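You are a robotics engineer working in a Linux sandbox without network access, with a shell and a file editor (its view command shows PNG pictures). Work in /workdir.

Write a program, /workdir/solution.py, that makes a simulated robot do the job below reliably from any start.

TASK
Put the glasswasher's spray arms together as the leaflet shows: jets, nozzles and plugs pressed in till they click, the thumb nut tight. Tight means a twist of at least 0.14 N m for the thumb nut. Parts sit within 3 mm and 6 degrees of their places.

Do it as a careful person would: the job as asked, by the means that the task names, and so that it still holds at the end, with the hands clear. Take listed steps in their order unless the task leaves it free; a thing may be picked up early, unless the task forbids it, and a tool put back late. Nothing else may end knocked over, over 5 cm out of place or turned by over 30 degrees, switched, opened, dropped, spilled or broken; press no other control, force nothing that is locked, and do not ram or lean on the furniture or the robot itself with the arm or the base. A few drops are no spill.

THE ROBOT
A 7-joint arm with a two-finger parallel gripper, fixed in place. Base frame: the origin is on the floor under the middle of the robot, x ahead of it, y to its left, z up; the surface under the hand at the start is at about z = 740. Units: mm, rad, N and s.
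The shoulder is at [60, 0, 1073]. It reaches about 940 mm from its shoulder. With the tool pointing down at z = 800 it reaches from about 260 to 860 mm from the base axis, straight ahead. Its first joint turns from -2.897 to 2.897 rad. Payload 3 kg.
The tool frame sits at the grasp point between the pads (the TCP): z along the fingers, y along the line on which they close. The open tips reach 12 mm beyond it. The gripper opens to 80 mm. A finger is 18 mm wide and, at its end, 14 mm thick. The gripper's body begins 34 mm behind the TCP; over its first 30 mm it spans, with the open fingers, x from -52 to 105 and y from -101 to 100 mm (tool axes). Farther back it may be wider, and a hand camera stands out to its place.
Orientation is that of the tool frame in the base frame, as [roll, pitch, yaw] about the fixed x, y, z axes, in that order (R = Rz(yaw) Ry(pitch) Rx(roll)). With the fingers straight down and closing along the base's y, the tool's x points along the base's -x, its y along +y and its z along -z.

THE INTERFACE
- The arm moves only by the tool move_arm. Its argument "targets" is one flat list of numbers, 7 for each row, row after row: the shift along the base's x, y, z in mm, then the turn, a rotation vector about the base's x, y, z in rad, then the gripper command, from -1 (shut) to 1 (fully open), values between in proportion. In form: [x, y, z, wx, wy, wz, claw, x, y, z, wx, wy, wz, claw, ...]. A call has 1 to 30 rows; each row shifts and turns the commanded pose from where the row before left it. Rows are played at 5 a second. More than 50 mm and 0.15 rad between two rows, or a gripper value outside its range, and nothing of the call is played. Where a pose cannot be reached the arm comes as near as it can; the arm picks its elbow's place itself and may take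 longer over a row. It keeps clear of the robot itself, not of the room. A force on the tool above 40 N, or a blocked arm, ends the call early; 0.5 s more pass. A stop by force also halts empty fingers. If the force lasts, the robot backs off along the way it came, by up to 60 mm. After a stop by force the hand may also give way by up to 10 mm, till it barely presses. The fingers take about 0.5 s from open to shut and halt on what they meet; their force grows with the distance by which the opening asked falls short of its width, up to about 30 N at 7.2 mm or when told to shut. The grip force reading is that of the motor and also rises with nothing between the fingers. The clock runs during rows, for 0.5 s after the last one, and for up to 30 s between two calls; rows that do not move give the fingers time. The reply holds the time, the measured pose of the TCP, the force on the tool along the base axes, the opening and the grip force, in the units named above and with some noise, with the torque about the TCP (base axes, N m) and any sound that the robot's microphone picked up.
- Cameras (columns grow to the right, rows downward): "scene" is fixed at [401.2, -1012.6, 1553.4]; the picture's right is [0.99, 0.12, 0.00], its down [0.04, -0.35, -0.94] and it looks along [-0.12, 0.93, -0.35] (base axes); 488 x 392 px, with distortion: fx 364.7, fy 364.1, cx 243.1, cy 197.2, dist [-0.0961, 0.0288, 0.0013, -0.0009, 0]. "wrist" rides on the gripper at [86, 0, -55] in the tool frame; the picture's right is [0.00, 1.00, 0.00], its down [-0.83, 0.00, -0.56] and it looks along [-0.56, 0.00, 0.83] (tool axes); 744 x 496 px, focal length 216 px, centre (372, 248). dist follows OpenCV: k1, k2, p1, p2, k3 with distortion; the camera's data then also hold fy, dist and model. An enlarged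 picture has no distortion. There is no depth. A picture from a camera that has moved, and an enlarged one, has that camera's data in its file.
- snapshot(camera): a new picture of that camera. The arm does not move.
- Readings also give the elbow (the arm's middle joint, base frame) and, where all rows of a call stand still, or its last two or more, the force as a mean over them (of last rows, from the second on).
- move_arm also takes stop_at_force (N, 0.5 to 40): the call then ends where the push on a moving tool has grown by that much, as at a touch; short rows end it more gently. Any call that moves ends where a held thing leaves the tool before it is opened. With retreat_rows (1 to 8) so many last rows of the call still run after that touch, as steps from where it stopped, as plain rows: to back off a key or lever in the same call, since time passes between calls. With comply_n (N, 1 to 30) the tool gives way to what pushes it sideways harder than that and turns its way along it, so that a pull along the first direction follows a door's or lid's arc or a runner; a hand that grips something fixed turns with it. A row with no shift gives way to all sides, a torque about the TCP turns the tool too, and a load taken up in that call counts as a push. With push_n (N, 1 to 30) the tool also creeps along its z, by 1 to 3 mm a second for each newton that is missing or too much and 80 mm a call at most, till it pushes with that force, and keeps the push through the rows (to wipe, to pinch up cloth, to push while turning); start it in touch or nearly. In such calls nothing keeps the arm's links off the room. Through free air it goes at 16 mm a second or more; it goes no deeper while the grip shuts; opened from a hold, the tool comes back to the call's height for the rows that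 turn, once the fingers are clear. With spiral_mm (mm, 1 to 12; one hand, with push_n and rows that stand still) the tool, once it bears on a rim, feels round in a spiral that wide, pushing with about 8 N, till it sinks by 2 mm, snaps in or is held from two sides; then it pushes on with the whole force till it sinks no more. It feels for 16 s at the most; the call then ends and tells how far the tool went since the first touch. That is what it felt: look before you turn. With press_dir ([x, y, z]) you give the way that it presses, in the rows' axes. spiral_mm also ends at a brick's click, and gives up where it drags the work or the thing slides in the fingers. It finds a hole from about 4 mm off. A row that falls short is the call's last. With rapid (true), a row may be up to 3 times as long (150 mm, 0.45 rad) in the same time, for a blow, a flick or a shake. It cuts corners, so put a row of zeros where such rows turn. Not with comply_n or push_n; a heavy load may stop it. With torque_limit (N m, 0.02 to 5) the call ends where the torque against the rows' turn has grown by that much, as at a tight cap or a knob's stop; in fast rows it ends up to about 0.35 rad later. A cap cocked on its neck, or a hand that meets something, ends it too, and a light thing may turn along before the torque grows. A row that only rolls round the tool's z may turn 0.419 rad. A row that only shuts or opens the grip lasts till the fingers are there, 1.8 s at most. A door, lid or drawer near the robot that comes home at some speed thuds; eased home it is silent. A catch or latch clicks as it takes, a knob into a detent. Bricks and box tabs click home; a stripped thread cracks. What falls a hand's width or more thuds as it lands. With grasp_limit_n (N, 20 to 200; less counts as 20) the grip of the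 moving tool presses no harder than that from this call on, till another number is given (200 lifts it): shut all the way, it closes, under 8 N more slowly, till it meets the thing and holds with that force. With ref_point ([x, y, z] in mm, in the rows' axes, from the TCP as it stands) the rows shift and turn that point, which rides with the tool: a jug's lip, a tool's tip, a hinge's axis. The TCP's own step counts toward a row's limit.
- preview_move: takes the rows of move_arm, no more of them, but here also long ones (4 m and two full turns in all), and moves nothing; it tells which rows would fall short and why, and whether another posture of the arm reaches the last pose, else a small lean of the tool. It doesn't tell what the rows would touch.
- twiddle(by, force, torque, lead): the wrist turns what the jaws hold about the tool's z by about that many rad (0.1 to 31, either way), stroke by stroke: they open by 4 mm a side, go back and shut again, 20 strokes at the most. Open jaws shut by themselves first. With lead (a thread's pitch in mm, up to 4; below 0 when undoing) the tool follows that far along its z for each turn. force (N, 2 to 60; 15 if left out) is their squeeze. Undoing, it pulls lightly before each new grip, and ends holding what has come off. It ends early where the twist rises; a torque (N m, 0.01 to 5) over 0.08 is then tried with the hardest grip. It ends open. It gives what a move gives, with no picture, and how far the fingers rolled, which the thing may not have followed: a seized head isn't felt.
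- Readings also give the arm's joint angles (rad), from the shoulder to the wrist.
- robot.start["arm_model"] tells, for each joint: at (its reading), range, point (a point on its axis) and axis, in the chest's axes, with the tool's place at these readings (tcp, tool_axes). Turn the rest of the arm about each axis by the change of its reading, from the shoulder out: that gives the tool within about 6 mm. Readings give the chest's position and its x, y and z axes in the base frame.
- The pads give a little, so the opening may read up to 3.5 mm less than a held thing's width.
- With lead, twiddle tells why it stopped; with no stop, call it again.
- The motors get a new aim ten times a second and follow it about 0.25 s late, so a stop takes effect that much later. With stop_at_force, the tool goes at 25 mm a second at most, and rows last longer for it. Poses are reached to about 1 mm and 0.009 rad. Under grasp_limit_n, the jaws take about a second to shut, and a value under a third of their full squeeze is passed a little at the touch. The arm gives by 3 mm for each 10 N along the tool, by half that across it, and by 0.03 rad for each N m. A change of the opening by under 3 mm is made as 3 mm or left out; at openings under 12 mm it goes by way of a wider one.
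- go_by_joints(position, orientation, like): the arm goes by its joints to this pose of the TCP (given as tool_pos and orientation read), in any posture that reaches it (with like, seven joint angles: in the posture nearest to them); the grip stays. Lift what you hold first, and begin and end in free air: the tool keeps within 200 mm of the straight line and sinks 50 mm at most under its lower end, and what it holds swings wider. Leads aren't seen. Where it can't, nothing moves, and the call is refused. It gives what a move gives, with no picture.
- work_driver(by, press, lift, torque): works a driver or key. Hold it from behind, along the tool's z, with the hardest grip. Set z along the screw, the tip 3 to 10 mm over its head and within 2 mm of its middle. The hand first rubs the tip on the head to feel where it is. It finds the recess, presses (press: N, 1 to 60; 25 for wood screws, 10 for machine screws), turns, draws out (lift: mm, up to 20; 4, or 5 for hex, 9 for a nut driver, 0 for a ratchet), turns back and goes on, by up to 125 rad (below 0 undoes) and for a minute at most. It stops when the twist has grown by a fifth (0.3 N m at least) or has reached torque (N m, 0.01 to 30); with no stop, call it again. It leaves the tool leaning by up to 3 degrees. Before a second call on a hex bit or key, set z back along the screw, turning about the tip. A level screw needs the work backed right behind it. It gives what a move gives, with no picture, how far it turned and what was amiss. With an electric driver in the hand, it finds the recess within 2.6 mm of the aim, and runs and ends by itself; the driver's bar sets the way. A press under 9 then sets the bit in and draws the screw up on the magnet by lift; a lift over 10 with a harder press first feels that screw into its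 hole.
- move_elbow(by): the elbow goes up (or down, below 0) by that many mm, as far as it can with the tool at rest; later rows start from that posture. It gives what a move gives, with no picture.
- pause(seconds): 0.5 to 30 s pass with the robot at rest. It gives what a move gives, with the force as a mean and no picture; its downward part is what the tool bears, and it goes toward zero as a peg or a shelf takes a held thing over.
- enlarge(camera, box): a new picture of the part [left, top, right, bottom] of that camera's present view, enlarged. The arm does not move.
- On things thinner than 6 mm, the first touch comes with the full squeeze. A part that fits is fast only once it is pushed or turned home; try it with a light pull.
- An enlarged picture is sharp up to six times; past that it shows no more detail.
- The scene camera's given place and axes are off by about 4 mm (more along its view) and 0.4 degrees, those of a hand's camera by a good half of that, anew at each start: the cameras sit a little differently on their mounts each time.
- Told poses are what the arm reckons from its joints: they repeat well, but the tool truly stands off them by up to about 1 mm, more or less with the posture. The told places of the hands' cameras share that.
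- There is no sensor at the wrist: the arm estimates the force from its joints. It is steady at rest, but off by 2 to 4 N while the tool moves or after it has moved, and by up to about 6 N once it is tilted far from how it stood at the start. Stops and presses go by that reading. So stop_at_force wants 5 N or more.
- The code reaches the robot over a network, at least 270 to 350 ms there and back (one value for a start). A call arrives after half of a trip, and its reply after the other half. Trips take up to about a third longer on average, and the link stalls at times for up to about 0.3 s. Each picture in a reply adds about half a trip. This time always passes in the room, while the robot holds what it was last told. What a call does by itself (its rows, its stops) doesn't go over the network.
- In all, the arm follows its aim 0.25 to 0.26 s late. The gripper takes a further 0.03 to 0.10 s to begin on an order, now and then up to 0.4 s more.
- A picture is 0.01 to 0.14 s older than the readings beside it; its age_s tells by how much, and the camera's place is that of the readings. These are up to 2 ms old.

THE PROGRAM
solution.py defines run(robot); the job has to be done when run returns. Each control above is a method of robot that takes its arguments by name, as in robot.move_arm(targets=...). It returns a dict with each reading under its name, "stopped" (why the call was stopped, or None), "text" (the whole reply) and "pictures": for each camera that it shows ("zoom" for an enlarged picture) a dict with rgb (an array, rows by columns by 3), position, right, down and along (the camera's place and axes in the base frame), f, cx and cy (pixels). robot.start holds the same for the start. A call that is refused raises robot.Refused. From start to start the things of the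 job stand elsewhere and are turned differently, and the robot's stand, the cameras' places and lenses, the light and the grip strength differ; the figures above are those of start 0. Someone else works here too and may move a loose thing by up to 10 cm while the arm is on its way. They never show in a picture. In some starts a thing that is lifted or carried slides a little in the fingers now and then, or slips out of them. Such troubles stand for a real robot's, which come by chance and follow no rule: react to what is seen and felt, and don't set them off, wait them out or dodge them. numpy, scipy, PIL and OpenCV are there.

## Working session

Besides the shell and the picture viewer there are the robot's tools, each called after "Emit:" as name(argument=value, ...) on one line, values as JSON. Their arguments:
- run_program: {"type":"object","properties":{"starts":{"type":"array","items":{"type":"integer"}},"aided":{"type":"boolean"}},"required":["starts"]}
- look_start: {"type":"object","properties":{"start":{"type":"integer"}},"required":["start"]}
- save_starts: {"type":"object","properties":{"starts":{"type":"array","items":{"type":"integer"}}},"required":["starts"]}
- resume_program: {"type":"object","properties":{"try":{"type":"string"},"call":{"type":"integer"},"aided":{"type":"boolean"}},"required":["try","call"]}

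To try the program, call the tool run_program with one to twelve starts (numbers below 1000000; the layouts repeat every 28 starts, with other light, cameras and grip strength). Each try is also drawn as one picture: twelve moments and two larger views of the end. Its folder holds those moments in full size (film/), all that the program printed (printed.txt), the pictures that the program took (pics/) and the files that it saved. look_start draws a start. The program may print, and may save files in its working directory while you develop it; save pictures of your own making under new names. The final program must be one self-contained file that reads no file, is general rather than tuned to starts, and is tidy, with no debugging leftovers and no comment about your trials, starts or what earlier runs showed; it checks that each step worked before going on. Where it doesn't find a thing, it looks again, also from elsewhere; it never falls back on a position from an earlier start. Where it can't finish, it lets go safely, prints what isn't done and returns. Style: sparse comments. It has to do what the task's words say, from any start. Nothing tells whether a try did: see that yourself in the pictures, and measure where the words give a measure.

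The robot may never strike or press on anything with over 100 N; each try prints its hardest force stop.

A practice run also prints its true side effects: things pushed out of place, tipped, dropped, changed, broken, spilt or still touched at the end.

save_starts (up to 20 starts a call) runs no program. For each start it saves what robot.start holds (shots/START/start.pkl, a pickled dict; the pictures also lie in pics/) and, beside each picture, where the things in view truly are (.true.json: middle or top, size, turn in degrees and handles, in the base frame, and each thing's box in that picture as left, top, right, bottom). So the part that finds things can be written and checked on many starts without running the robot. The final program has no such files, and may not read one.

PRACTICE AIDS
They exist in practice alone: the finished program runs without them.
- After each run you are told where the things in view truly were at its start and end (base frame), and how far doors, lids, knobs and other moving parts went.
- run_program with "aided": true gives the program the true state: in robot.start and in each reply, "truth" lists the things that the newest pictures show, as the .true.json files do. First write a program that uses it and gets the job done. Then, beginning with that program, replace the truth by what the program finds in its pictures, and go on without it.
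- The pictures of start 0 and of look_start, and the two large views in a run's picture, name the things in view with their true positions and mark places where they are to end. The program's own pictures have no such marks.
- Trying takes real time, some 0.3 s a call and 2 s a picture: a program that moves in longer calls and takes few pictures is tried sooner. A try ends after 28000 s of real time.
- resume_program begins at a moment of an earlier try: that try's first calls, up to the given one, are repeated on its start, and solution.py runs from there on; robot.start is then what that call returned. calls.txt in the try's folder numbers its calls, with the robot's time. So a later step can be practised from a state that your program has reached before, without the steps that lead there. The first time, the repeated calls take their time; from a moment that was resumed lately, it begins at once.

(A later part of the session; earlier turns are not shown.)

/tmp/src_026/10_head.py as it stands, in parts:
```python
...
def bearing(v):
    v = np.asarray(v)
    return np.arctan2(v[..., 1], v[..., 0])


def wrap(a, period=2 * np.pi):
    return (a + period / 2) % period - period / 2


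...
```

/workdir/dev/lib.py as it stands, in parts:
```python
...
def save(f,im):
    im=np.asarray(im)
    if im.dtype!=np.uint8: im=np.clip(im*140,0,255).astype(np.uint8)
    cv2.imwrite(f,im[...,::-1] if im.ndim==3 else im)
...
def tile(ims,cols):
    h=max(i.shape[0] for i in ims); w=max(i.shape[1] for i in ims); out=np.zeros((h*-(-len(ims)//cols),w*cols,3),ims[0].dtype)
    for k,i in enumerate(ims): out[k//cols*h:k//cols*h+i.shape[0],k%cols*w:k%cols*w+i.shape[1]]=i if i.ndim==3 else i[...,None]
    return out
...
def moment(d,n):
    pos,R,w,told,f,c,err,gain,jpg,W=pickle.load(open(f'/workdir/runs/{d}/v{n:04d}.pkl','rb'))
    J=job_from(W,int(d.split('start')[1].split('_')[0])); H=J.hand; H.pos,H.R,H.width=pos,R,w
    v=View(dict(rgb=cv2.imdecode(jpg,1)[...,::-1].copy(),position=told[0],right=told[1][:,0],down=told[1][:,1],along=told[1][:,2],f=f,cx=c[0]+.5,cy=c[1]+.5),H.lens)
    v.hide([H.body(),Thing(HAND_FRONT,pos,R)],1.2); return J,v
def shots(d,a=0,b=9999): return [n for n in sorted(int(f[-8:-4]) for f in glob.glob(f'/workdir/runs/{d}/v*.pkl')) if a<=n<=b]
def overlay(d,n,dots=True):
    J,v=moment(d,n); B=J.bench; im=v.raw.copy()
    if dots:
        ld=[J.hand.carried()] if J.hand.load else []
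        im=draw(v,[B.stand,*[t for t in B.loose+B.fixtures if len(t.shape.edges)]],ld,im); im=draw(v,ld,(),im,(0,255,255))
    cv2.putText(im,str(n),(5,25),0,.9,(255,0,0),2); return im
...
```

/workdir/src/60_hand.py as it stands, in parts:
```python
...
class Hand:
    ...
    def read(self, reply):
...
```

```bash
cd /workdir; cp -r src /tmp/src_027; cat dev/lg.sh; grep -n "RETRY\|=====" runs/027_start58/log.txt | cut -c1-210 | head -50
```

```text
#!/bin/bash
# usage: lg.sh dir [from to] : brief log
f=/workdir/runs/$1/log.txt
if [ -n "$2" ]; then awk -v a=$2 -v b=$3 '{n=substr($1,2)+0} /^\[[0-9]+\]/ && n>=a && n<=b' $f; else grep -E "${P:-RETRY|False|END|Error|find_stand|thud|left the|File}" $f; fi | sed 's/  */ /g; s/\[ /[/g; s/follow_//; s/look_past_//; s/stopped in row [0-9]*: the force on the tool changed[^|]*/TOUCH/; s/wash //g; s/rinse nozzle/nozzle/g; s/end plug/plug/g; s/===== //'"; s/'//g" | cut -c1-${W:-210}
21:[18] next_plan: ===== clock 28.9 bearing bush [184.8 661.3 742.9] t0 s0.90 cost 2.04 w40 tilts 45/45 held [-10.   0.  15.] lift 0.7 seat [0. 0.] at [ -3. 689. 776.] (5s)
32:[39] next_plan: ===== clock 98.2 wash arm [-268.9  590.   741.5] t6 s0.80 cost 0.40 w22 tilts -6/0 held [ 0.  0. 57.] lift 3.5 seat [0. 0.] at [ -4. 689. 788.] 
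43:[65] next_plan: ===== clock 146.7 wash jet [352.4 509.7 753. ] t44 s0.92 cost 0.46 w21 tilts 44/0 held [-3.  0. 14.] lift 1.0 seat [-73.   0.] at [-51. 634. 808.] 
56:[95] next_plan: ===== clock 196.7 wash jet [254.4 761.6 752.3] t0 s0.98 cost 0.38 w21 tilts 0/0 held [ 0.  0. 14.] lift 1.0 seat [73.  0.] at [ 45. 745. 807.] 
69:[128] next_plan: ===== clock 248.8 wash jet [381.8 663.6 759.4] t0 s0.97 cost 0.39 w21 tilts 12/12 held [-1.  0. 14.] lift 3.0 seat [40.  0.] at [ 23. 720. 807.] 
74:[138] RETRY in bring: stopped on the way | [ 49.5 724.  867.1] w0.0 the held thing left the tool; the commanded pose is now the measured one
77:[156] next_plan: ===== clock 312.5 wash jet [137.1 601.5 752.3] t0 s0.87 cost 0.41 w21 tilts 12/12 held [-1.  0. 14.] lift 3.0 seat [40.  0.] at [ 23. 720. 807.] (19s)
90:[187] next_plan: ===== clock 384.5 wash jet [174.4 572.6 757.3] t0 s0.96 cost 0.52 w21 tilts 12/12 held [-4.  0. 16.] lift 1.0 seat [-40.   0.] at [-30. 659. 808.] (20s)
103:[219] next_plan: ===== clock 455.6 wash jet [214.  478.3 757.4] t0 s0.97 cost 0.20 w21 tilts 0/0 held [ 0.  0. 14.] lift 1.0 seat [106.   0.] at [ 65. 770. 808.] (17s)
116:[250] next_plan: ===== clock 521.2 thrust washer [158.9 732.3 742.5] t0 s0.92 cost 1.00 w34 tilts 0/0 held [-6.  0. 16.] lift 0.8 seat None at [ 25. 513. 739.] (44s)
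134:[305] RETRY in next_plan: the wash jet lies awkwardly | [ 37.7 712.3 911.7] w40.2 None
146:[390] RETRY in next_plan: no wash jet was found | [-201.9  400.   973.3] w40.2 None
152:[414] RETRY in next_plan: the wash jet lies awkwardly | [ 37.3 712.  910.9] w40.2 None
164:[499] RETRY in next_plan: no wash jet was found | [-201.6  399.5  973.6] w40.2 None
170:[523] RETRY in next_plan: the wash jet lies awkwardly | [ 36.9 712.2 910.9] w40.2 None
182:[608] RETRY in next_plan: no wash jet was found | [-201.2  398.9  973.2] w40.2 None
185:[624] next_plan: ===== clock 1579.6 wash jet [ 36.8 708.4 770.8] t175 s0.92 cost 4.42 w21 tilts 17/17 held [12.  0.  5.] lift 0.8 seat None at [-95. 453. 756.] (30s)
188:[638] RETRY in take: the part is not where it was | [ 42.  731.5 952.7] w26.9 None
213:[822] RETRY in next_plan: no wash jet was found | [191.6 624.4 973.6] w26.9 None
226:[914] RETRY in next_plan: no wash jet was found | [191.3 624.4 972.8] w26.9 None
239:[1006] RETRY in next_plan: no wash jet was found | [191.5 624.4 973.9] w26.9 None
252:[1098] RETRY in next_plan: no wash jet was found | [191.5 625.  974. ] w26.9 None
265:[1190] RETRY in next_plan: no wash jet was found | [191.1 624.7 973.8] w26.9 None
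```

```bash
cd /workdir; for s in 68 72 73; do echo "== $s"; grep -n "RETRY\|=====" runs/027_start$s/log.txt | cut -c1-170 | tail -n +10 | head -32; done
```

```text
== 68
114:[241] next_plan: ===== clock 472.4 wash jet [582.1 137.7 757.5] t0 s0.96 cost 0.22 w21 tilts 0/0 held [ 0.  0. 14.] lift 1.0 seat [-106.    0.] at [375. 542. 807.] 
127:[270] next_plan: ===== clock 517.2 end plug [708.  320.  752.1] t0 s0.94 cost 0.09 w24 tilts 0/0 held [ 0.  0. 14.] lift 1.0 seat [139.   0.] at [614. 485. 808.] 
140:[305] next_plan: ===== clock 571.7 end plug [713.   71.5 754. ] t25 s0.97 cost 0.22 w24 tilts 25/0 held [ 0.  0. 14.] lift 1.0 seat [-139.    0.] at [343. 549. 807.] 
153:[337] next_plan: ===== clock 622.3 arm spacer [724.3 214.7 742.8] t0 s0.95 cost 0.87 w44 tilts 39/39 held [-6.  0. 19.] lift 0.7 seat [0. 0.] at [479. 518. 808.] (8s)
164:[361] next_plan: ===== clock 674.3 rinse arm [212.4 695.4 742.5] t0 s0.86 cost 0.24 w40 tilts 0/0 held [ 0.  0. 16.] lift 5.0 seat [0. 0.] at [479. 518. 827.] 
175:[388] next_plan: ===== clock 718.0 rinse nozzle [613.   58.2 753.1] t91 s0.93 cost 1.44 w28 tilts 0/0 held [ 3. -5.  8.] lift 0.8 seat None at [466. 277. 748.] (6s)
180:[396] RETRY in take: the fingers met something | [609.9  62.9 764.1] w33.5 stopped in row 2: the force on the tool changed by as much as was asked; the commanded pose
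181:[398] next_plan: ===== clock 742.7 rinse nozzle [611.8  58.1 752.7] t89 s0.93 cost 1.80 w28 tilts 17/17 held [-1. -5. 10.] lift 0.8 seat None at [466. 277. 748.] (7s)
186:[422] next_plan: ===== clock 795.4 rinse nozzle [465.8 282.4 747.9] t91 s0.94 cost 1.49 w17 tilts -15/76 held [-10.   0.  11.] lift 3.0 seat [ -0. -65.] at [463. 454.
199:[463] next_plan: ===== clock 866.0 rinse nozzle [540.3  81.4 748.5] t90 s0.95 cost 0.84 w28 tilts 0/0 held [-4. -5.  8.] lift 0.8 seat None at [466. 277. 748.] (5s)
204:[487] next_plan: ===== clock 918.9 rinse nozzle [461.6 278.  748.2] t90 s0.94 cost 1.48 w17 tilts -14/76 held [-10.   0.  11.] lift 3.0 seat [ 0. 65.] at [494. 580. 8
217:[523] next_plan: ===== clock 983.6 rinse nozzle [684.6  99.3 757.4] t0 s0.97 cost 0.05 w17 tilts 0/0 held [ 0.  0. 16.] lift 1.0 seat [  -0. -125.] at [450. 395. 844.
230:[566] next_plan: ===== clock 1054.7 rinse nozzle [649.1 134.5 757.4] t0 s0.98 cost 0.05 w17 tilts 0/0 held [ 0.  0. 16.] lift 1.0 seat [  0. 125.] at [509. 638. 844.]
248:[594] RETRY in press_home: the rinse nozzle is not in its hole | [ 501.2  645.9 1007.7] w15.9 None
271:[755] RETRY in next_plan: no rinse nozzle was found | [682.7 416.7 977.8] w23.9 None
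282:[835] RETRY in next_plan: no rinse nozzle was found | [682.4 417.5 978.4] w23.9 None
293:[915] RETRY in next_plan: no rinse nozzle was found | [683.  417.2 977.9] w23.9 None
304:[995] RETRY in next_plan: no rinse nozzle was found | [682.6 417.1 977.6] w23.9 None
315:[1075] RETRY in next_plan: no rinse nozzle was found | [683.1 417.5 977.5] w23.9 None
326:[1155] RETRY in next_plan: no rinse nozzle was found | [682.7 417.2 978. ] w23.9 None
337:[1235] RETRY in next_plan: no rinse nozzle was found | [682.8 417.4 978.4] w23.9 None
348:[1315] RETRY in next_plan: no rinse nozzle was found | [682.3 417.7 977.4] w23.9 None
359:[1395] RETRY in next_plan: no rinse nozzle was found | [682.4 416.8 977.6] w23.9 None
370:[1475] RETRY in next_plan: no rinse nozzle was found | [683.2 417.1 978.5] w23.9 None
381:[1555] RETRY in next_plan: no rinse nozzle was found | [682.4 417.7 978.2] w23.9 None
392:[1635] RETRY in next_plan: no rinse nozzle was found | [683.4 417.9 978. ] w23.9 None
== 72
134:[274] next_plan: ===== clock 458.2 end plug [168.1 713.2 759.2] t0 s0.97 cost 0.18 w24 tilts 0/0 held [ 0.  0. 13.] lift 3.0 seat [-139.    0.] at [-18. 521. 807.] 
147:[305] next_plan: ===== clock 503.0 arm spacer [314.8 661.  742.9] t0 s0.95 cost 0.87 w44 tilts 39/39 held [-6.  0. 19.] lift 0.7 seat [0. 0.] at [  7. 658. 807.] (6s)
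159:[328] next_plan: ===== clock 555.6 rinse arm [-317.3  635.4  742.4] t0 s0.92 cost 0.28 w40 tilts 0/0 held [ 0.  0. 16.] lift 5.0 seat [0. 0.] at [  6. 657. 828.] 
163:[340] RETRY in take: the part slipped out | [-316.6  635.2  822.4] w0.0 stopped in row 3: the held thing left the tool; the commanded pose is now the measured one
165:[350] next_plan: ===== clock 595.0 rinse arm [-310.2  634.7  743.1] t0 s0.99 cost 0.33 w40 tilts 0/0 held [ 0.  0. 16.] lift 5.0 seat [0. 0.] at [  6. 657. 828.] 
176:[373] next_plan: ===== clock 638.9 rinse nozzle [404.7 503.1 752.6] t90 s0.93 cost 1.61 w28 tilts 0/0 held [-3. -5.  6.] lift 0.8 seat None at [-211.  558.  752.] (11
181:[384] RETRY in set_down: stopped on the way | [274.1 572.3 892.1] w0.0 the held thing left the tool; the commanded pose is now the measured one
195:[480] next_plan: ===== clock 907.0 rinse nozzle [319.1 479.2 753.1] t89 s0.95 cost 1.21 w27 tilts 17/17 held [-4. -5.  9.] lift 0.8 seat None at [-211.  558.  752.] (
201:[508] next_plan: ===== clock 975.0 rinse nozzle [-211.   556.   751.8] t91 s0.94 cost 1.47 w17 tilts -15/76 held [-10.   0.  11.] lift 3.0 seat [ 0. 65.] at [-58. 669
214:[540] next_plan: ===== clock 1028.9 rinse nozzle [258.4 472.3 756. ] t103 s0.97 cost 1.66 w28 tilts 0/0 held [-2. -5.  8.] lift 0.8 seat None at [-211.  558.  755.] (
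217:[548] RETRY in take: the grip missed | [252.2 470.1 763.4] w15.5 None
229:[640] next_plan: ===== clock 1280.0 rinse nozzle [249.8 469.4 759.6] t127 s0.97 cost 1.21 w17 tilts 22/-15 held [-2.  0.  9.] lift 0.8 seat None at [-211.  558.  752.
235:[668] next_plan: ===== clock 1341.5 rinse nozzle [-213.1  556.4  752. ] t90 s0.96 cost 1.68 w17 tilts -30/60 held [-6.  0. 15.] lift 3.0 seat [ -0. -65.] at [ 70. 647
249:[699] next_plan: ===== clock 1395.2 rinse nozzle [366.  509.7 757.4] t0 s0.96 cost 0.05 w17 tilts 0/0 held [ 0.  0. 16.] lift 1.0 seat [  0. 125.] at [-117.  680.  84
273:[830] RETRY in next_plan: no rinse nozzle was found | [-11.6 591.4 973.1] w0.0 None
285:[919] RETRY in next_plan: no rinse nozzle was found | [-11.9 590.8 972.6] w0.0 None
297:[1008] RETRY in next_plan: no rinse nozzle was found | [-11.9 591.5 973.5] w0.0 None
309:[1097] RETRY in next_plan: no rinse nozzle was found | [-12.1 591.4 972.9] w0.0 None
321:[1186] RETRY in next_plan: no rinse nozzle was found | [-12.2 591.4 973.3] w0.0 None
333:[1275] RETRY in next_plan: no rinse nozzle was found | [-12.2 591.  973.7] w0.0 None
345:[1364] RETRY in next_plan: no rinse nozzle was found | [-11.7 591.3 973.4] w0.0 None
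357:[1453] RETRY in next_plan: no rinse nozzle was found | [-11.5 591.4 972.9] w0.0 None
369:[1542] RETRY in next_plan: no rinse nozzle was found | [-11.6 591.2 973.1] w0.0 None
381:[1631] RETRY in next_plan: no rinse nozzle was found | [-11.8 591.4 973.3] w0.0 None
393:[1720] RETRY in next_plan: no rinse nozzle was found | [-12.  591.9 973.1] w0.0 None
405:[1809] RETRY in next_plan: no rinse nozzle was found | [-12.2 591.4 973.9] w0.0 None
417:[1898] RETRY in next_plan: no rinse nozzle was found | [-12.5 591.5 973.3] w0.0 None
== 73
141:[283] next_plan: ===== clock 484.7 end plug [313.2 474.4 752.2] t0 s0.97 cost 0.21 w24 tilts 0/0 held [ 3.  0. 14.] lift 1.0 seat [139.   0.] at [192. 501. 807.] 
154:[315] next_plan: ===== clock 537.0 arm spacer [526.3 661.1 742.3] t0 s0.87 cost 0.90 w44 tilts 45/45 held [-10.   0.  17.] lift 0.7 seat [0. 0.] at [ 60. 546. 806.] (
165:[336] next_plan: ===== clock 576.9 rinse arm [-230.1  552.4  742.5] t0 s0.86 cost 0.24 w40 tilts 0/0 held [ 0.  0. 16.] lift 5.0 seat [0. 0.] at [ 60. 545. 827.] 
170:[350] RETRY in bring: stopped on the way | [-44.3 572.7 943.1] w0.0 the held thing left the tool; the commanded pose is now the measured one
172:[358] next_plan: ===== clock 618.6 rinse arm [-215.1  366.9  760.9] t102 s0.50 cost 0.70 w40 tilts 3/15 held [-16.  -0.  23.] lift 0.8 seat None at [-275.  532.  763.
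176:[374] RETRY in take: the part is not where it was | [-97.2 339.3 978.1] w46.4 None
193:[487] next_plan: ===== clock 1039.5 rinse arm [296.  554.6 751.4] t53 s0.62 cost 2.70 w40 tilts -23/30 held [16. -0. 26.] lift 3.0 seat None at [-275.  532.  743.] (2
196:[499] RETRY in take: the part is not where it was | [ 325.8  594.1 1004. ] w46.4 None
221:[691] RETRY in next_plan: no rinse arm was found | [534.6 430.7 973.5] w46.4 None
226:[723] next_plan: ===== clock 1800.7 rinse arm [296.  556.1 751.4] t53 s0.64 cost 3.51 w40 tilts -23/30 held [16. -0. 26.] lift 3.0 seat None at [-275.  532.  743.] (3
229:[735] RETRY in take: the part is not where it was | [ 325.5  595.1 1004.3] w46.4 None
234:[767] next_plan: ===== clock 1946.8 rinse arm [296.5 564.6 751.4] t53 s0.62 cost 2.56 w40 tilts -38/15 held [19. -0. 23.] lift 0.8 seat None at [-177.  550.  743.] (3
237:[779] RETRY in take: the part is not where it was | [ 324.8  603.9 1004.5] w46.4 None
254:[908] next_plan: ===== clock 2430.2 rinse arm [295.8 544.  751.6] t54 s0.60 cost 2.82 w40 tilts -24/30 held [16. -0. 26.] lift 8.0 seat None at [-275.  532.  743.] (4
257:[920] RETRY in take: the part is not where it was | [ 325.1  583.1 1003.9] w46.4 None
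267:[992] next_plan: ===== clock 2742.3 rinse arm [315.5 562.6 759.4] t176 s0.51 cost 1.52 w40 tilts -26/60 held [-25.  -0.  10.] lift 0.8 seat None at [-259.  446.  763.
270:[999] RETRY in take: the grip missed | [288.1 558.7 754.9] w0.0 None
274:[1021] RETRY in next_plan: the rinse arm lies awkwardly | [ 346.1  597.5 1003.7] w0.0 None
287:[1118] RETRY in next_plan: no rinse arm was found | [546.2 427.1 935.3] w0.0 None
300:[1215] RETRY in next_plan: no rinse arm was found | [545.7 427.3 935.5] w0.0 None
305:[1247] next_plan: ===== clock 3689.4 rinse arm [295.6 546.  751.6] t54 s0.61 cost 3.62 w40 tilts -24/30 held [16. -0. 26.] lift 8.0 seat None at [-275.  532.  743.] (
308:[1259] RETRY in take: the part is not where it was | [ 325.1  585.  1003.9] w45.6 None
313:[1291] next_plan: ===== clock 3861.0 rinse arm [295.9 555.8 751.8] t53 s0.62 cost 3.97 w40 tilts -8/45 held [12. -0. 26.] lift 8.0 seat None at [-177.  550.  743.] (5
316:[1303] RETRY in take: the part is not where it was | [ 324.5  595.3 1004.9] w45.6 None
```

View /workdir/runs/027_start72/film.png

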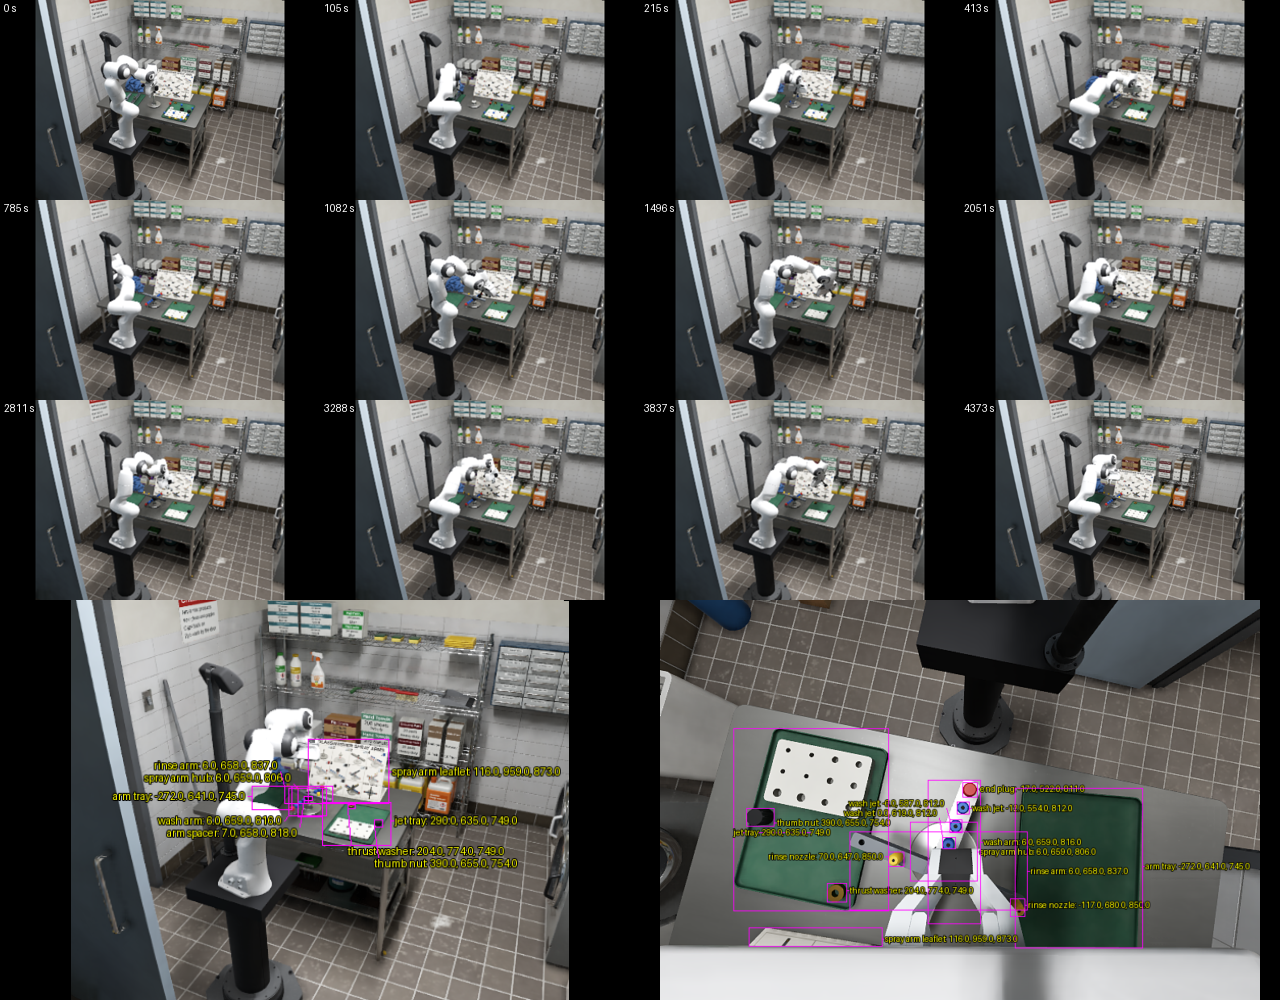

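```bash
cd /workdir; sed -n 372,392p runs/027_start72/full.txt | cut -c1-150; dev/lg.sh 027_start72 373 470; echo; dev/lg.sh 027_start68 560 600; grep -E "^\[(57[6-9]|58[0-9]|59[0-4])\]" runs/027_start68/full.txt | cut -c1-150
```

```text
[499] 956.5 [-205.9  560.4  780.7] F[-0.2  0.1  0.3] M[ 0.01 -0.03  0.08] w33.2 
[500] 957.7 [-206.5  560.2  816. ] F[-0.8  1.7  0. ] M[-0.18 -0.03  0.11] w33.2 
[501] 961.4 [-201.   539.1  889.2] F[-1.   0.5  0.8] M[-0.13 -0.04 -0.09] w33.2 
[503] 965.5 [-222.4  549.6  889.4] F[-1.  0.  2.] M[-0.11 -0.05  0.17] w33.2 
[505] 972.1 [-196.9  563.6  890. ] F[-0.6 -3.1  2.3] M[ 0.15 -0.06 -0.07] w33.2 
[507] 975.0 [-209.5  552.3  889.9] F[-0.2  0.1 -0.2] M[-0.03  0.02  0.21] w33.2 
[509] 979.9 [-198.2  555.8  825.1] F[-1.6  0.3 -0.5] M[-0.2  -0.13  0.04] w33.2 
[510] 981.1 [-197.9  555.9  825. ] F[-0.9  0.2 -1. ] M[-0.14 -0.08  0.02] w23.1 
[512] 985.2 [-198.3  555.8  784.7] F[-0.8  0.2  1.1] M[-0.16 -0.04  0.07] w23.1 
[514] 988.5 [-198.6  555.8  760.2] F[-0.6  0.   1. ] M[-0.1  -0.05  0.  ] w23.1 
[515] 989.7 [-198.6  555.9  760.4] F[-1.   0.4  1.5] M[-0.06 -0.02 -0.02] w15.5 
[516] 991.3 [-198.5  555.7  774.5] F[-1.1  0.   0.8] M[-0.03 -0.07  0.02] w15.5 
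[517] 992.7 [-198.2  555.3  825.5] F[-1.1 -0.3 -0.1] M[-0.19 -0.07  0.14] w15.5 
[518] 997.4 [-61.2 661.5 905.3] F[-1.4 -3.5  0.2] M[0.08 0.03 0.07] w15.5 
[520] 999.1 [-61.9 663.8 890.8] F[-1.   0.3  0.8] M[-0.03 -0.06 -0.02] w15.5 
[521] 1000.7 [-60.9 664.3 871.1] F[-2.1 -0.8  0.6] M[ 0.16  0.02 -0.08] w15.5 
[523] 1002.3 [-61.3 662.7 870.9] F[-2.8 -1.5  2.4] M[-0.07  0.07 -0.14] w15.5 
[524] 1005.3 [-62.3 663.1 856.7] F[-2.8 -1.2  4.4] M[-0.05 -0.03 -0.12] w15.5 
[525] 1006.6 [-61.7 662.3 855.8] F[-1.2 -2.2  2.2] M[-0.06  0.29  0.11] w23.5 
[526] 1008.0 [-61.4 663.1 876.5] F[-1.7 -1.4  1.4] M[ 0.06  0.09 -0.03] w23.5 
[527] 1009.2 [-61.9 662.6 911.2] F[-1.3 -1.8  2.2] M[-0.1   0.12 -0.05] w23.5 
[373] stand: True d[0.09 0.4 -0.63] r[-0.08 -0.04 -0.23] s0.82 
[373] seated: True rinse arm [5.8 657.7 826. ] t0 s0.95 d[-0.22 -0.3 -0.78] 
[373] next_plan: clock 638.9 nozzle [404.7 503.1 752.6] t90 s0.93 cost 1.61 w28 tilts 0/0 held [-3. -5. 6.] lift 0.8 seat None at [-211. 558. 752.] (11s)
[376] loose: True d[-0.94 -0.54 0.09] a1.1 s0.88 
[378] loose: True d[-0.23 0.06 -0.1 ] a0.2 s0.88 
[382] take: w26.2 
[384] read: [274.1 572.3 892.1] F[-0.6 0.5 1.6] w0.0 the held thing left the tool; the commanded pose is now the measured o [heard: thud] 
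[384] RETRY in set_down: stopped on the way | [274.1 572.3 892.1] w0.0 the held thing left the tool; the commanded pose is now the measured one
[385] read: [242.3 486.3 980.6] F[-0.5 0.2 1.1] w0.0 [heard: thud, thud] 
[392] scan: [274.1 572.3 892.1] 170 new: [nozzle [364.8 508.7 757.4] t0 s0.96, nozzle [257. 472.7 755.5] t102 s0.95, nozzle [318. 479.3 752.8] t88 s0.93] gone: [nozzle [365.2 509.1 757.4] t0 s0.98, nozzle [255.
[400] scan: [290.92 544.09 739.33] 200 new: [nozzle [364.8 508.5 757.3] t0 s0.97, nozzle [257. 472.5 755.4] t102 s0.96, nozzle [318.2 479.1 752.8] t86 s0.93] gone: [nozzle [364.8 508.7 757.4] t0 s0.96, nozzle [
[408] scan: [290.97 724.09 739.33] 200 new: [] gone: [] 
[416] scan: [6.11 657.98 738.74] 230 new: [] gone: [] (3s)
[424] scan: [-262.52 553.29 739.3 ] 200 new: [] gone: [] 
[432] scan: [-282.36 732.2 739.3 ] 200 new: [] gone: [] 
[440] scan: [544.1 572.3 892.1] 190 new: [] gone: [] 
[448] scan: [409.1 806.13 892.1 ] 190 new: [] gone: [] 
[456] scan: [139.1 806.13 892.1 ] 190 new: [] gone: [] 
[464] scan: [4.1 572.3 892.1] 190 new: [] gone: [] 

[560] read: [446. 394.3 850.2] F[1.8 -3.5 16.7] w0.0 [heard: snap] 
[562] press_home: True nozzle [-0. -125.] 
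[566] next_plan: clock 1054.7 nozzle [649.1 134.5 757.4] t0 s0.98 cost 0.05 w17 tilts 0/0 held [0. 0. 16.] lift 1.0 seat [0. 125.] at [509. 638. 844.] 
[569] loose: True d[-0.26 0.6 -0.05] a0.0 s0.94 
[571] loose: True d[0.1 0.02 -0.08] a0.0 s0.91 
[575] take: w15.9 
[577] load: d[-0.25 1.1 -0.31] r0.1 s0.97 
[577] stand: True d[2.22 0.48 -0.64] r[-0.03 -0.04 -1.04] s0.87 
[580] load: d[-0.34 1.56 -0.42] r0.5 s0.97 
[580] stand: True d[0.14 0.35 -0.43] r[0.02 -0.01 -0.01] s0.89 
[582] lower_in: True (0, 0) height -5.5 F[0.1 -4.2 3.2] 
[587] stand: False d[0. 0. 0.] r[0. 0. 0.] s0.89 
[587] seated: False nozzle [513.8 638.1 843.2] t0 s0.00 d[-0. -0. -0.01] 
[588] read: [514.1 638.1 999.6] F[2.3 -1.5 -0.9] w15.9 [heard: thud] 
[590] stand: False d[0. 0. 0.] r[0. 0. 0.] s0.89 
[590] seated: False nozzle [513.9 638.1 839.1] t1 s0.00 d[0.06 0.02 -4.12] 
[592] stand: False d[0. 0. 0.] r[0. 0. 0.] s0.89 
[592] seated: False nozzle [513.8 638.1 843.2] t0 s0.00 d[0. -0. -0.] 
[594] stand: False d[0. 0. 0.] r[0. 0. 0.] s0.89 
[594] seated: False nozzle [513.8 638.1 842.9] t0 s0.00 d[-0.03 -0.02 -0.3 ] 
[594] RETRY in press_home: the nozzle is not in its hole | [501.2 645.9 1007.7] w15.9 None
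[595] read: [501.2 645.9 1008. ] F[3.4 -2. -1.2] w23.9 [heard: thud] 
[596] read: [460.9 563.7 980.1] F[1.1 -0.7 -0.2] w23.9 [heard: thud] 
[576] 1073.9 [508.8 638.8 908.2] F[ 1.7 -1.5 -1. ] M[ 0.13  0.21 -0.01] w15.9 
[578] 1075.7 [515.8 636.7 891.8] F[ 1.1  0.2 -0.4] M[-0.03  0.11  0.  ] w15.9 
[579] 1077.4 [514.7 637.6 872.1] F[ 1.5 -0.2 -0.3] M[0.11 0.17 0.06] w15.9 
[581] 1079.3 [514.6 637.1 868.6] F[ 1.2 -0.8  0.2] M[0.18 0.13 0.09] w15.9 
[582] 1082.7 [514.7 636.4 851.9] F[ 0.1 -4.2  3.2] M[-0.05  0.08  0.01] w15.9 
[583] 1084.7 [515.3 635.6 851.3] F[ 4.4 -2.7 -0.9] M[0.15 0.23 0.3 ] w22.7 
[584] 1086.1 [515.9 634.5 864.2] F[ 3.5 -7.  -8.9] M[0.3  0.   0.49] w22.6 
[585] 1087.4 [513.5 635.9 896.4] F[  1.6  -2.9 -13.7] M[0.18 0.11 0.19] w21.9 
[586] 1088.8 [512.8 637.6 898.3] F[ -1.2  -3.5 -12.6] M[0.16 0.17 0.1 ] w21.9 
[588] 1091.9 [514.1 638.1 999.6] F[ 2.3 -1.5 -0.9] M[ 0.18  0.2  -0.02] w15.9 
[589] 1093.8 [ 504.9  626.1 1008. ] F[ 0.5 -1.4 -1.9] M[ 0.34  0.14 -0.03] w15.9 
[591] 1097.7 [ 525.4  628.6 1008.2] F[-1.  -1.1 -1.3] M[ 0.22 -0.08  0.04] w15.9 
[593] 1103.7 [ 501.2  645.9 1007.7] F[ 3.4 -2.  -1.2] M[0.23 0.35 0.02] w15.9 
```

```bash
cd /workdir; cat /tmp/slips.py; python3 /tmp/slips.py 20 2>&1 | cut -c1-200 | tail -40; python3 - <<'E'
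exec(open('/workdir/dev/lib.py').read())
J,v=moment('027_start68',580); B=J.bench
print(np.degrees(wrap(bearing(J.hand.R[:,1])-B.stand.yaw,np.pi)))
E
```

```text
import glob,re,sys
tot=0;n=0
for d in sorted(glob.glob('/workdir/runs/0[12]*_start*')):
    if int(d.split('/')[-1][:3])<int(sys.argv[1]): continue
    try: L=open(d+'/log.txt').read().split('\n')
    except Exception: continue
    takes=sum(' take: w' in l for l in L); tot+=takes; out=[]
    plan=''
    for i,l in enumerate(L):
        if 'next_plan: ==' in l: plan=re.sub(r'.*clock [\d.]+ ','',l).split('[')[0]
        if 'left the tool' in l or 'slipped out' in l and 'left the tool' not in L[i-1]:
            nx=next((x for x in L[i:i+12] if 'scan:' in x and 'new: []' not in x),'')
            nx=re.sub(r' +',' ',nx.split('new:')[-1].split('gone')[0])[:120]
            out.append(f"   {l.split()[0]} {plan} at {re.search(r'\[ *-?[\d.]+ +-?[\d.]+ +-?[\d.]+ *\]',l).group(0)} -> {nx}"); n+=1
    if out: print(d.split('/')[-1],takes); print('\n'.join(out))
print(tot,n)
   [30] bearing bush  at [527.3 476.4 894.5] ->  ['bearing bush [577.6 341.3 738.5] t0 s0.63'] 
   [30] bearing bush  at [527.3 476.4 894.5] ->  ['bearing bush [577.6 341.3 738.5] t0 s0.63'] 
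024_start42 16
   [28] bearing bush  at [475.  600.2 917.1] ->  ['bearing bush [631.9 595.3 740.5] t0 s0.93'] 
   [28] bearing bush  at [475.  600.2 917.1] ->  ['bearing bush [631.9 595.3 740.5] t0 s0.93'] 
   [91] wash arm  at [239.3 737.7 962.4] ->  ['wash arm [240. 738.4 743.6] t0 s0.88'] 
024_start46 24
   [311] wash jet  at [464.2 326.6 902. ] ->  ['wash jet [530. 142.9 752.4] t0 s0.96'] 
   [311] wash jet  at [464.2 326.6 902. ] ->  ['wash jet [530. 142.9 752.4] t0 s0.96'] 
024_start47 24
   [401] rinse arm  at [-297.7  601.4  801.9] ->  ['rinse arm [-317.3 603.2 743.2] t0 s0.99'] 
   [401] rinse arm  at [-297.7  601.4  801.9] ->  ['rinse arm [-317.3 603.2 743.2] t0 s0.99'] 
026_start55 12
   [362] rinse arm  at [250.9 632.9 943.5] ->  ['rinse arm [213.8 633.3 740.2] t0 s0.50'] 
   [362] rinse arm  at [250.9 632.9 943.5] ->  ['rinse arm [213.8 633.3 740.2] t0 s0.50'] 
026_start57 23
   [430] rinse nozzle  at [547.9 123.7 898.1] ->  ['rinse nozzle [568.8 215.8 757.2] t0 s0.97', 'rinse nozzle [482.9 193.3 752.7] t88 s0.96', 'rinse nozzle [602.4 179. 7
026_start59 21
   [380] arm spacer  at [746.  265.1 825.2] ->  ['arm spacer [741.2 272.4 743.9] t0 s0.94'] 
   [380] arm spacer  at [746.  265.1 825.2] ->  ['arm spacer [741.2 272.4 743.9] t0 s0.94'] 
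026_start63 20
   [39] bearing bush  at [363.4 629.8 826.1] ->  ['bearing bush [367.2 630.1 743.2] t0 s0.91'] 
   [39] bearing bush  at [363.4 629.8 826.1] ->  ['bearing bush [367.2 630.1 743.2] t0 s0.91'] 
   [82] wash arm  at [-117.5  587.7  949.9] ->  ['wash arm [-120. 588.6 743.2] t0 s0.88'] 
   [487] rinse nozzle  at [-123.8  528.7  896.5] ->  ['rinse nozzle [-91.5 592.4 761.5] t180 s0.97'] 
026_start65 19
   [235] wash jet  at [269.9 442.9 905.6] ->  ['wash jet [335. 367. 759.1] t0 s0.97', 'wash jet [269.9 445.2 766.1] t0 s0.97'] 
   [235] wash jet  at [269.9 442.9 905.6] ->  ['wash jet [335. 367. 759.1] t0 s0.97', 'wash jet [269.9 445.2 766.1] t0 s0.97'] 
027_start58 9
   [138] wash jet  at [ 49.5 724.  867.1] ->  ['wash jet [136.1 601.1 752.3] t0 s0.97', 'wash jet [173.2 572.4 757.4] t0 s0.96'] 
   [138] wash jet  at [ 49.5 724.  867.1] ->  ['wash jet [136.1 601.1 752.3] t0 s0.97', 'wash jet [173.2 572.4 757.4] t0 s0.96'] 
027_start72 18
   [340] rinse arm  at [-316.6  635.2  822.4] ->  ['rinse arm [-310.2 634.7 743.1] t0 s0.99'] 
   [340] rinse arm  at [-316.6  635.2  822.4] ->  ['rinse arm [-310.2 634.7 743.1] t0 s0.99'] 
   [384] rinse nozzle  at [274.1 572.3 892.1] ->  ['rinse nozzle [364.8 508.7 757.4] t0 s0.96', 'rinse nozzle [257. 472.7 755.5] t102 s0.95', 'rinse nozzle [318. 479.3 7
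   [384] rinse nozzle  at [274.1 572.3 892.1] ->  ['rinse nozzle [364.8 508.7 757.4] t0 s0.96', 'rinse nozzle [257. 472.7 755.5] t102 s0.95', 'rinse nozzle [318. 479.3 7
027_start73 12
   [350] rinse arm  at [-44.3 572.7 943.1] ->  ['rinse arm [-215.1 366.9 760.9] t102 s0.50'] 
   [350] rinse arm  at [-44.3 572.7 943.1] ->  ['rinse arm [-215.1 366.9 760.9] t102 s0.50'] 
791 28
-6.197252423502453
```

```bash
cd /workdir; W=260 dev/lg.sh 027_start73 345 490; python3 - <<'E'
exec(open('/workdir/dev/lib.py').read())
ns=shots('027_start73',351,360); print(ns)
n2=shots('027_start58',139,147); print(n2)
save('/workdir/pics/m.png',cv2.resize(tile([overlay('027_start73',n,False) for n in ns[:4]]+[overlay('027_start58',n,False) for n in n2[:4]],2),None,fx=.8,fy=.8,interpolation=cv2.INTER_AREA))
E
```

```text
[348] take: w39.6 
[350] read: [-44.3 572.7 943.1] F[0.1 0. 2. ] w0.0 the held thing left the tool; the commanded pose is now the measured o [heard: thud] 
[350] RETRY in bring: stopped on the way | [-44.3 572.7 943.1] w0.0 the held thing left the tool; the commanded pose is now the measured one
[358] scan: [-44.3 572.7 943.1] 170 new: [rinse arm [-215.1 366.9 760.9] t102 s0.50] gone: [] (7s)
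[358] next_plan: clock 618.6 rinse arm [-215.1 366.9 760.9] t102 s0.50 cost 0.70 w40 tilts 3/15 held [-16. -0. 23.] lift 0.8 seat None at [-275. 532. 763.] 
[361] trace: REFUSED go_by_joints 
[365] loose: False d[0. 0. 0.] a0.0 s0.50 
[374] scan: [-215.14 366.86 760.87] 180 new: [] gone: [rinse arm [-215.1 366.9 760.9] t102 s0.50] (10s)
[374] RETRY in take: the part is not where it was | [-97.2 339.3 978.1] w46.4 None
[382] scan: [-215.14 366.86 760.87] 170 new: [] gone: [] (6s)
[390] scan: [-209.83 452.15 739.3 ] 200 new: [] gone: [] (7s)
[398] scan: [-242.69 629.13 739.3 ] 200 new: [] gone: [] (7s)
[406] scan: [59.58 544.3 739.44] 230 new: [] gone: [] (6s)
[414] scan: [424.72 462.72 739.3 ] 200 new: [] gone: [] (6s)
[422] scan: [429.89 642.65 739.3 ] 200 new: [] gone: [] (7s)
[429] trace: REFUSED go_by_joints 
[436] scan: [54.86 366.86 760.87] 190 new: [] gone: [] (5s)
[444] scan: [-80.14 600.69 760.87] 190 new: [] gone: [] (7s)
[452] scan: [-350.14 600.69 760.87] 190 new: [] gone: [] (6s)
[454] scan: [-485.14 366.86 760.87] 190 new: [] gone: [] 
[454] scan: [-350.14 133.03 760.87] 190 new: [] gone: [] 
[463] scan: [-215.14 366.86 760.87] 170 new: [] gone: [] (6s)
[471] scan: [-209.83 452.15 739.3 ] 200 new: [] gone: [] (7s)
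[479] scan: [-242.69 629.13 739.3 ] 200 new: [] gone: [] (7s)
[487] scan: [59.58 544.3 739.44] 230 new: [rinse arm [296. 554.6 751.4] t53 s0.62] gone: [] (6s)
[487] next_plan: clock 1039.5 rinse arm [296. 554.6 751.4] t53 s0.62 cost 2.70 w40 tilts -23/30 held [16. -0. 26.] lift 3.0 seat None at [-275. 532. 743.] (29s)
[490] loose: False d[0. 0. 0.] a0.0 s0.62 
[352, 354, 356, 358]
[142, 144, 146]
```

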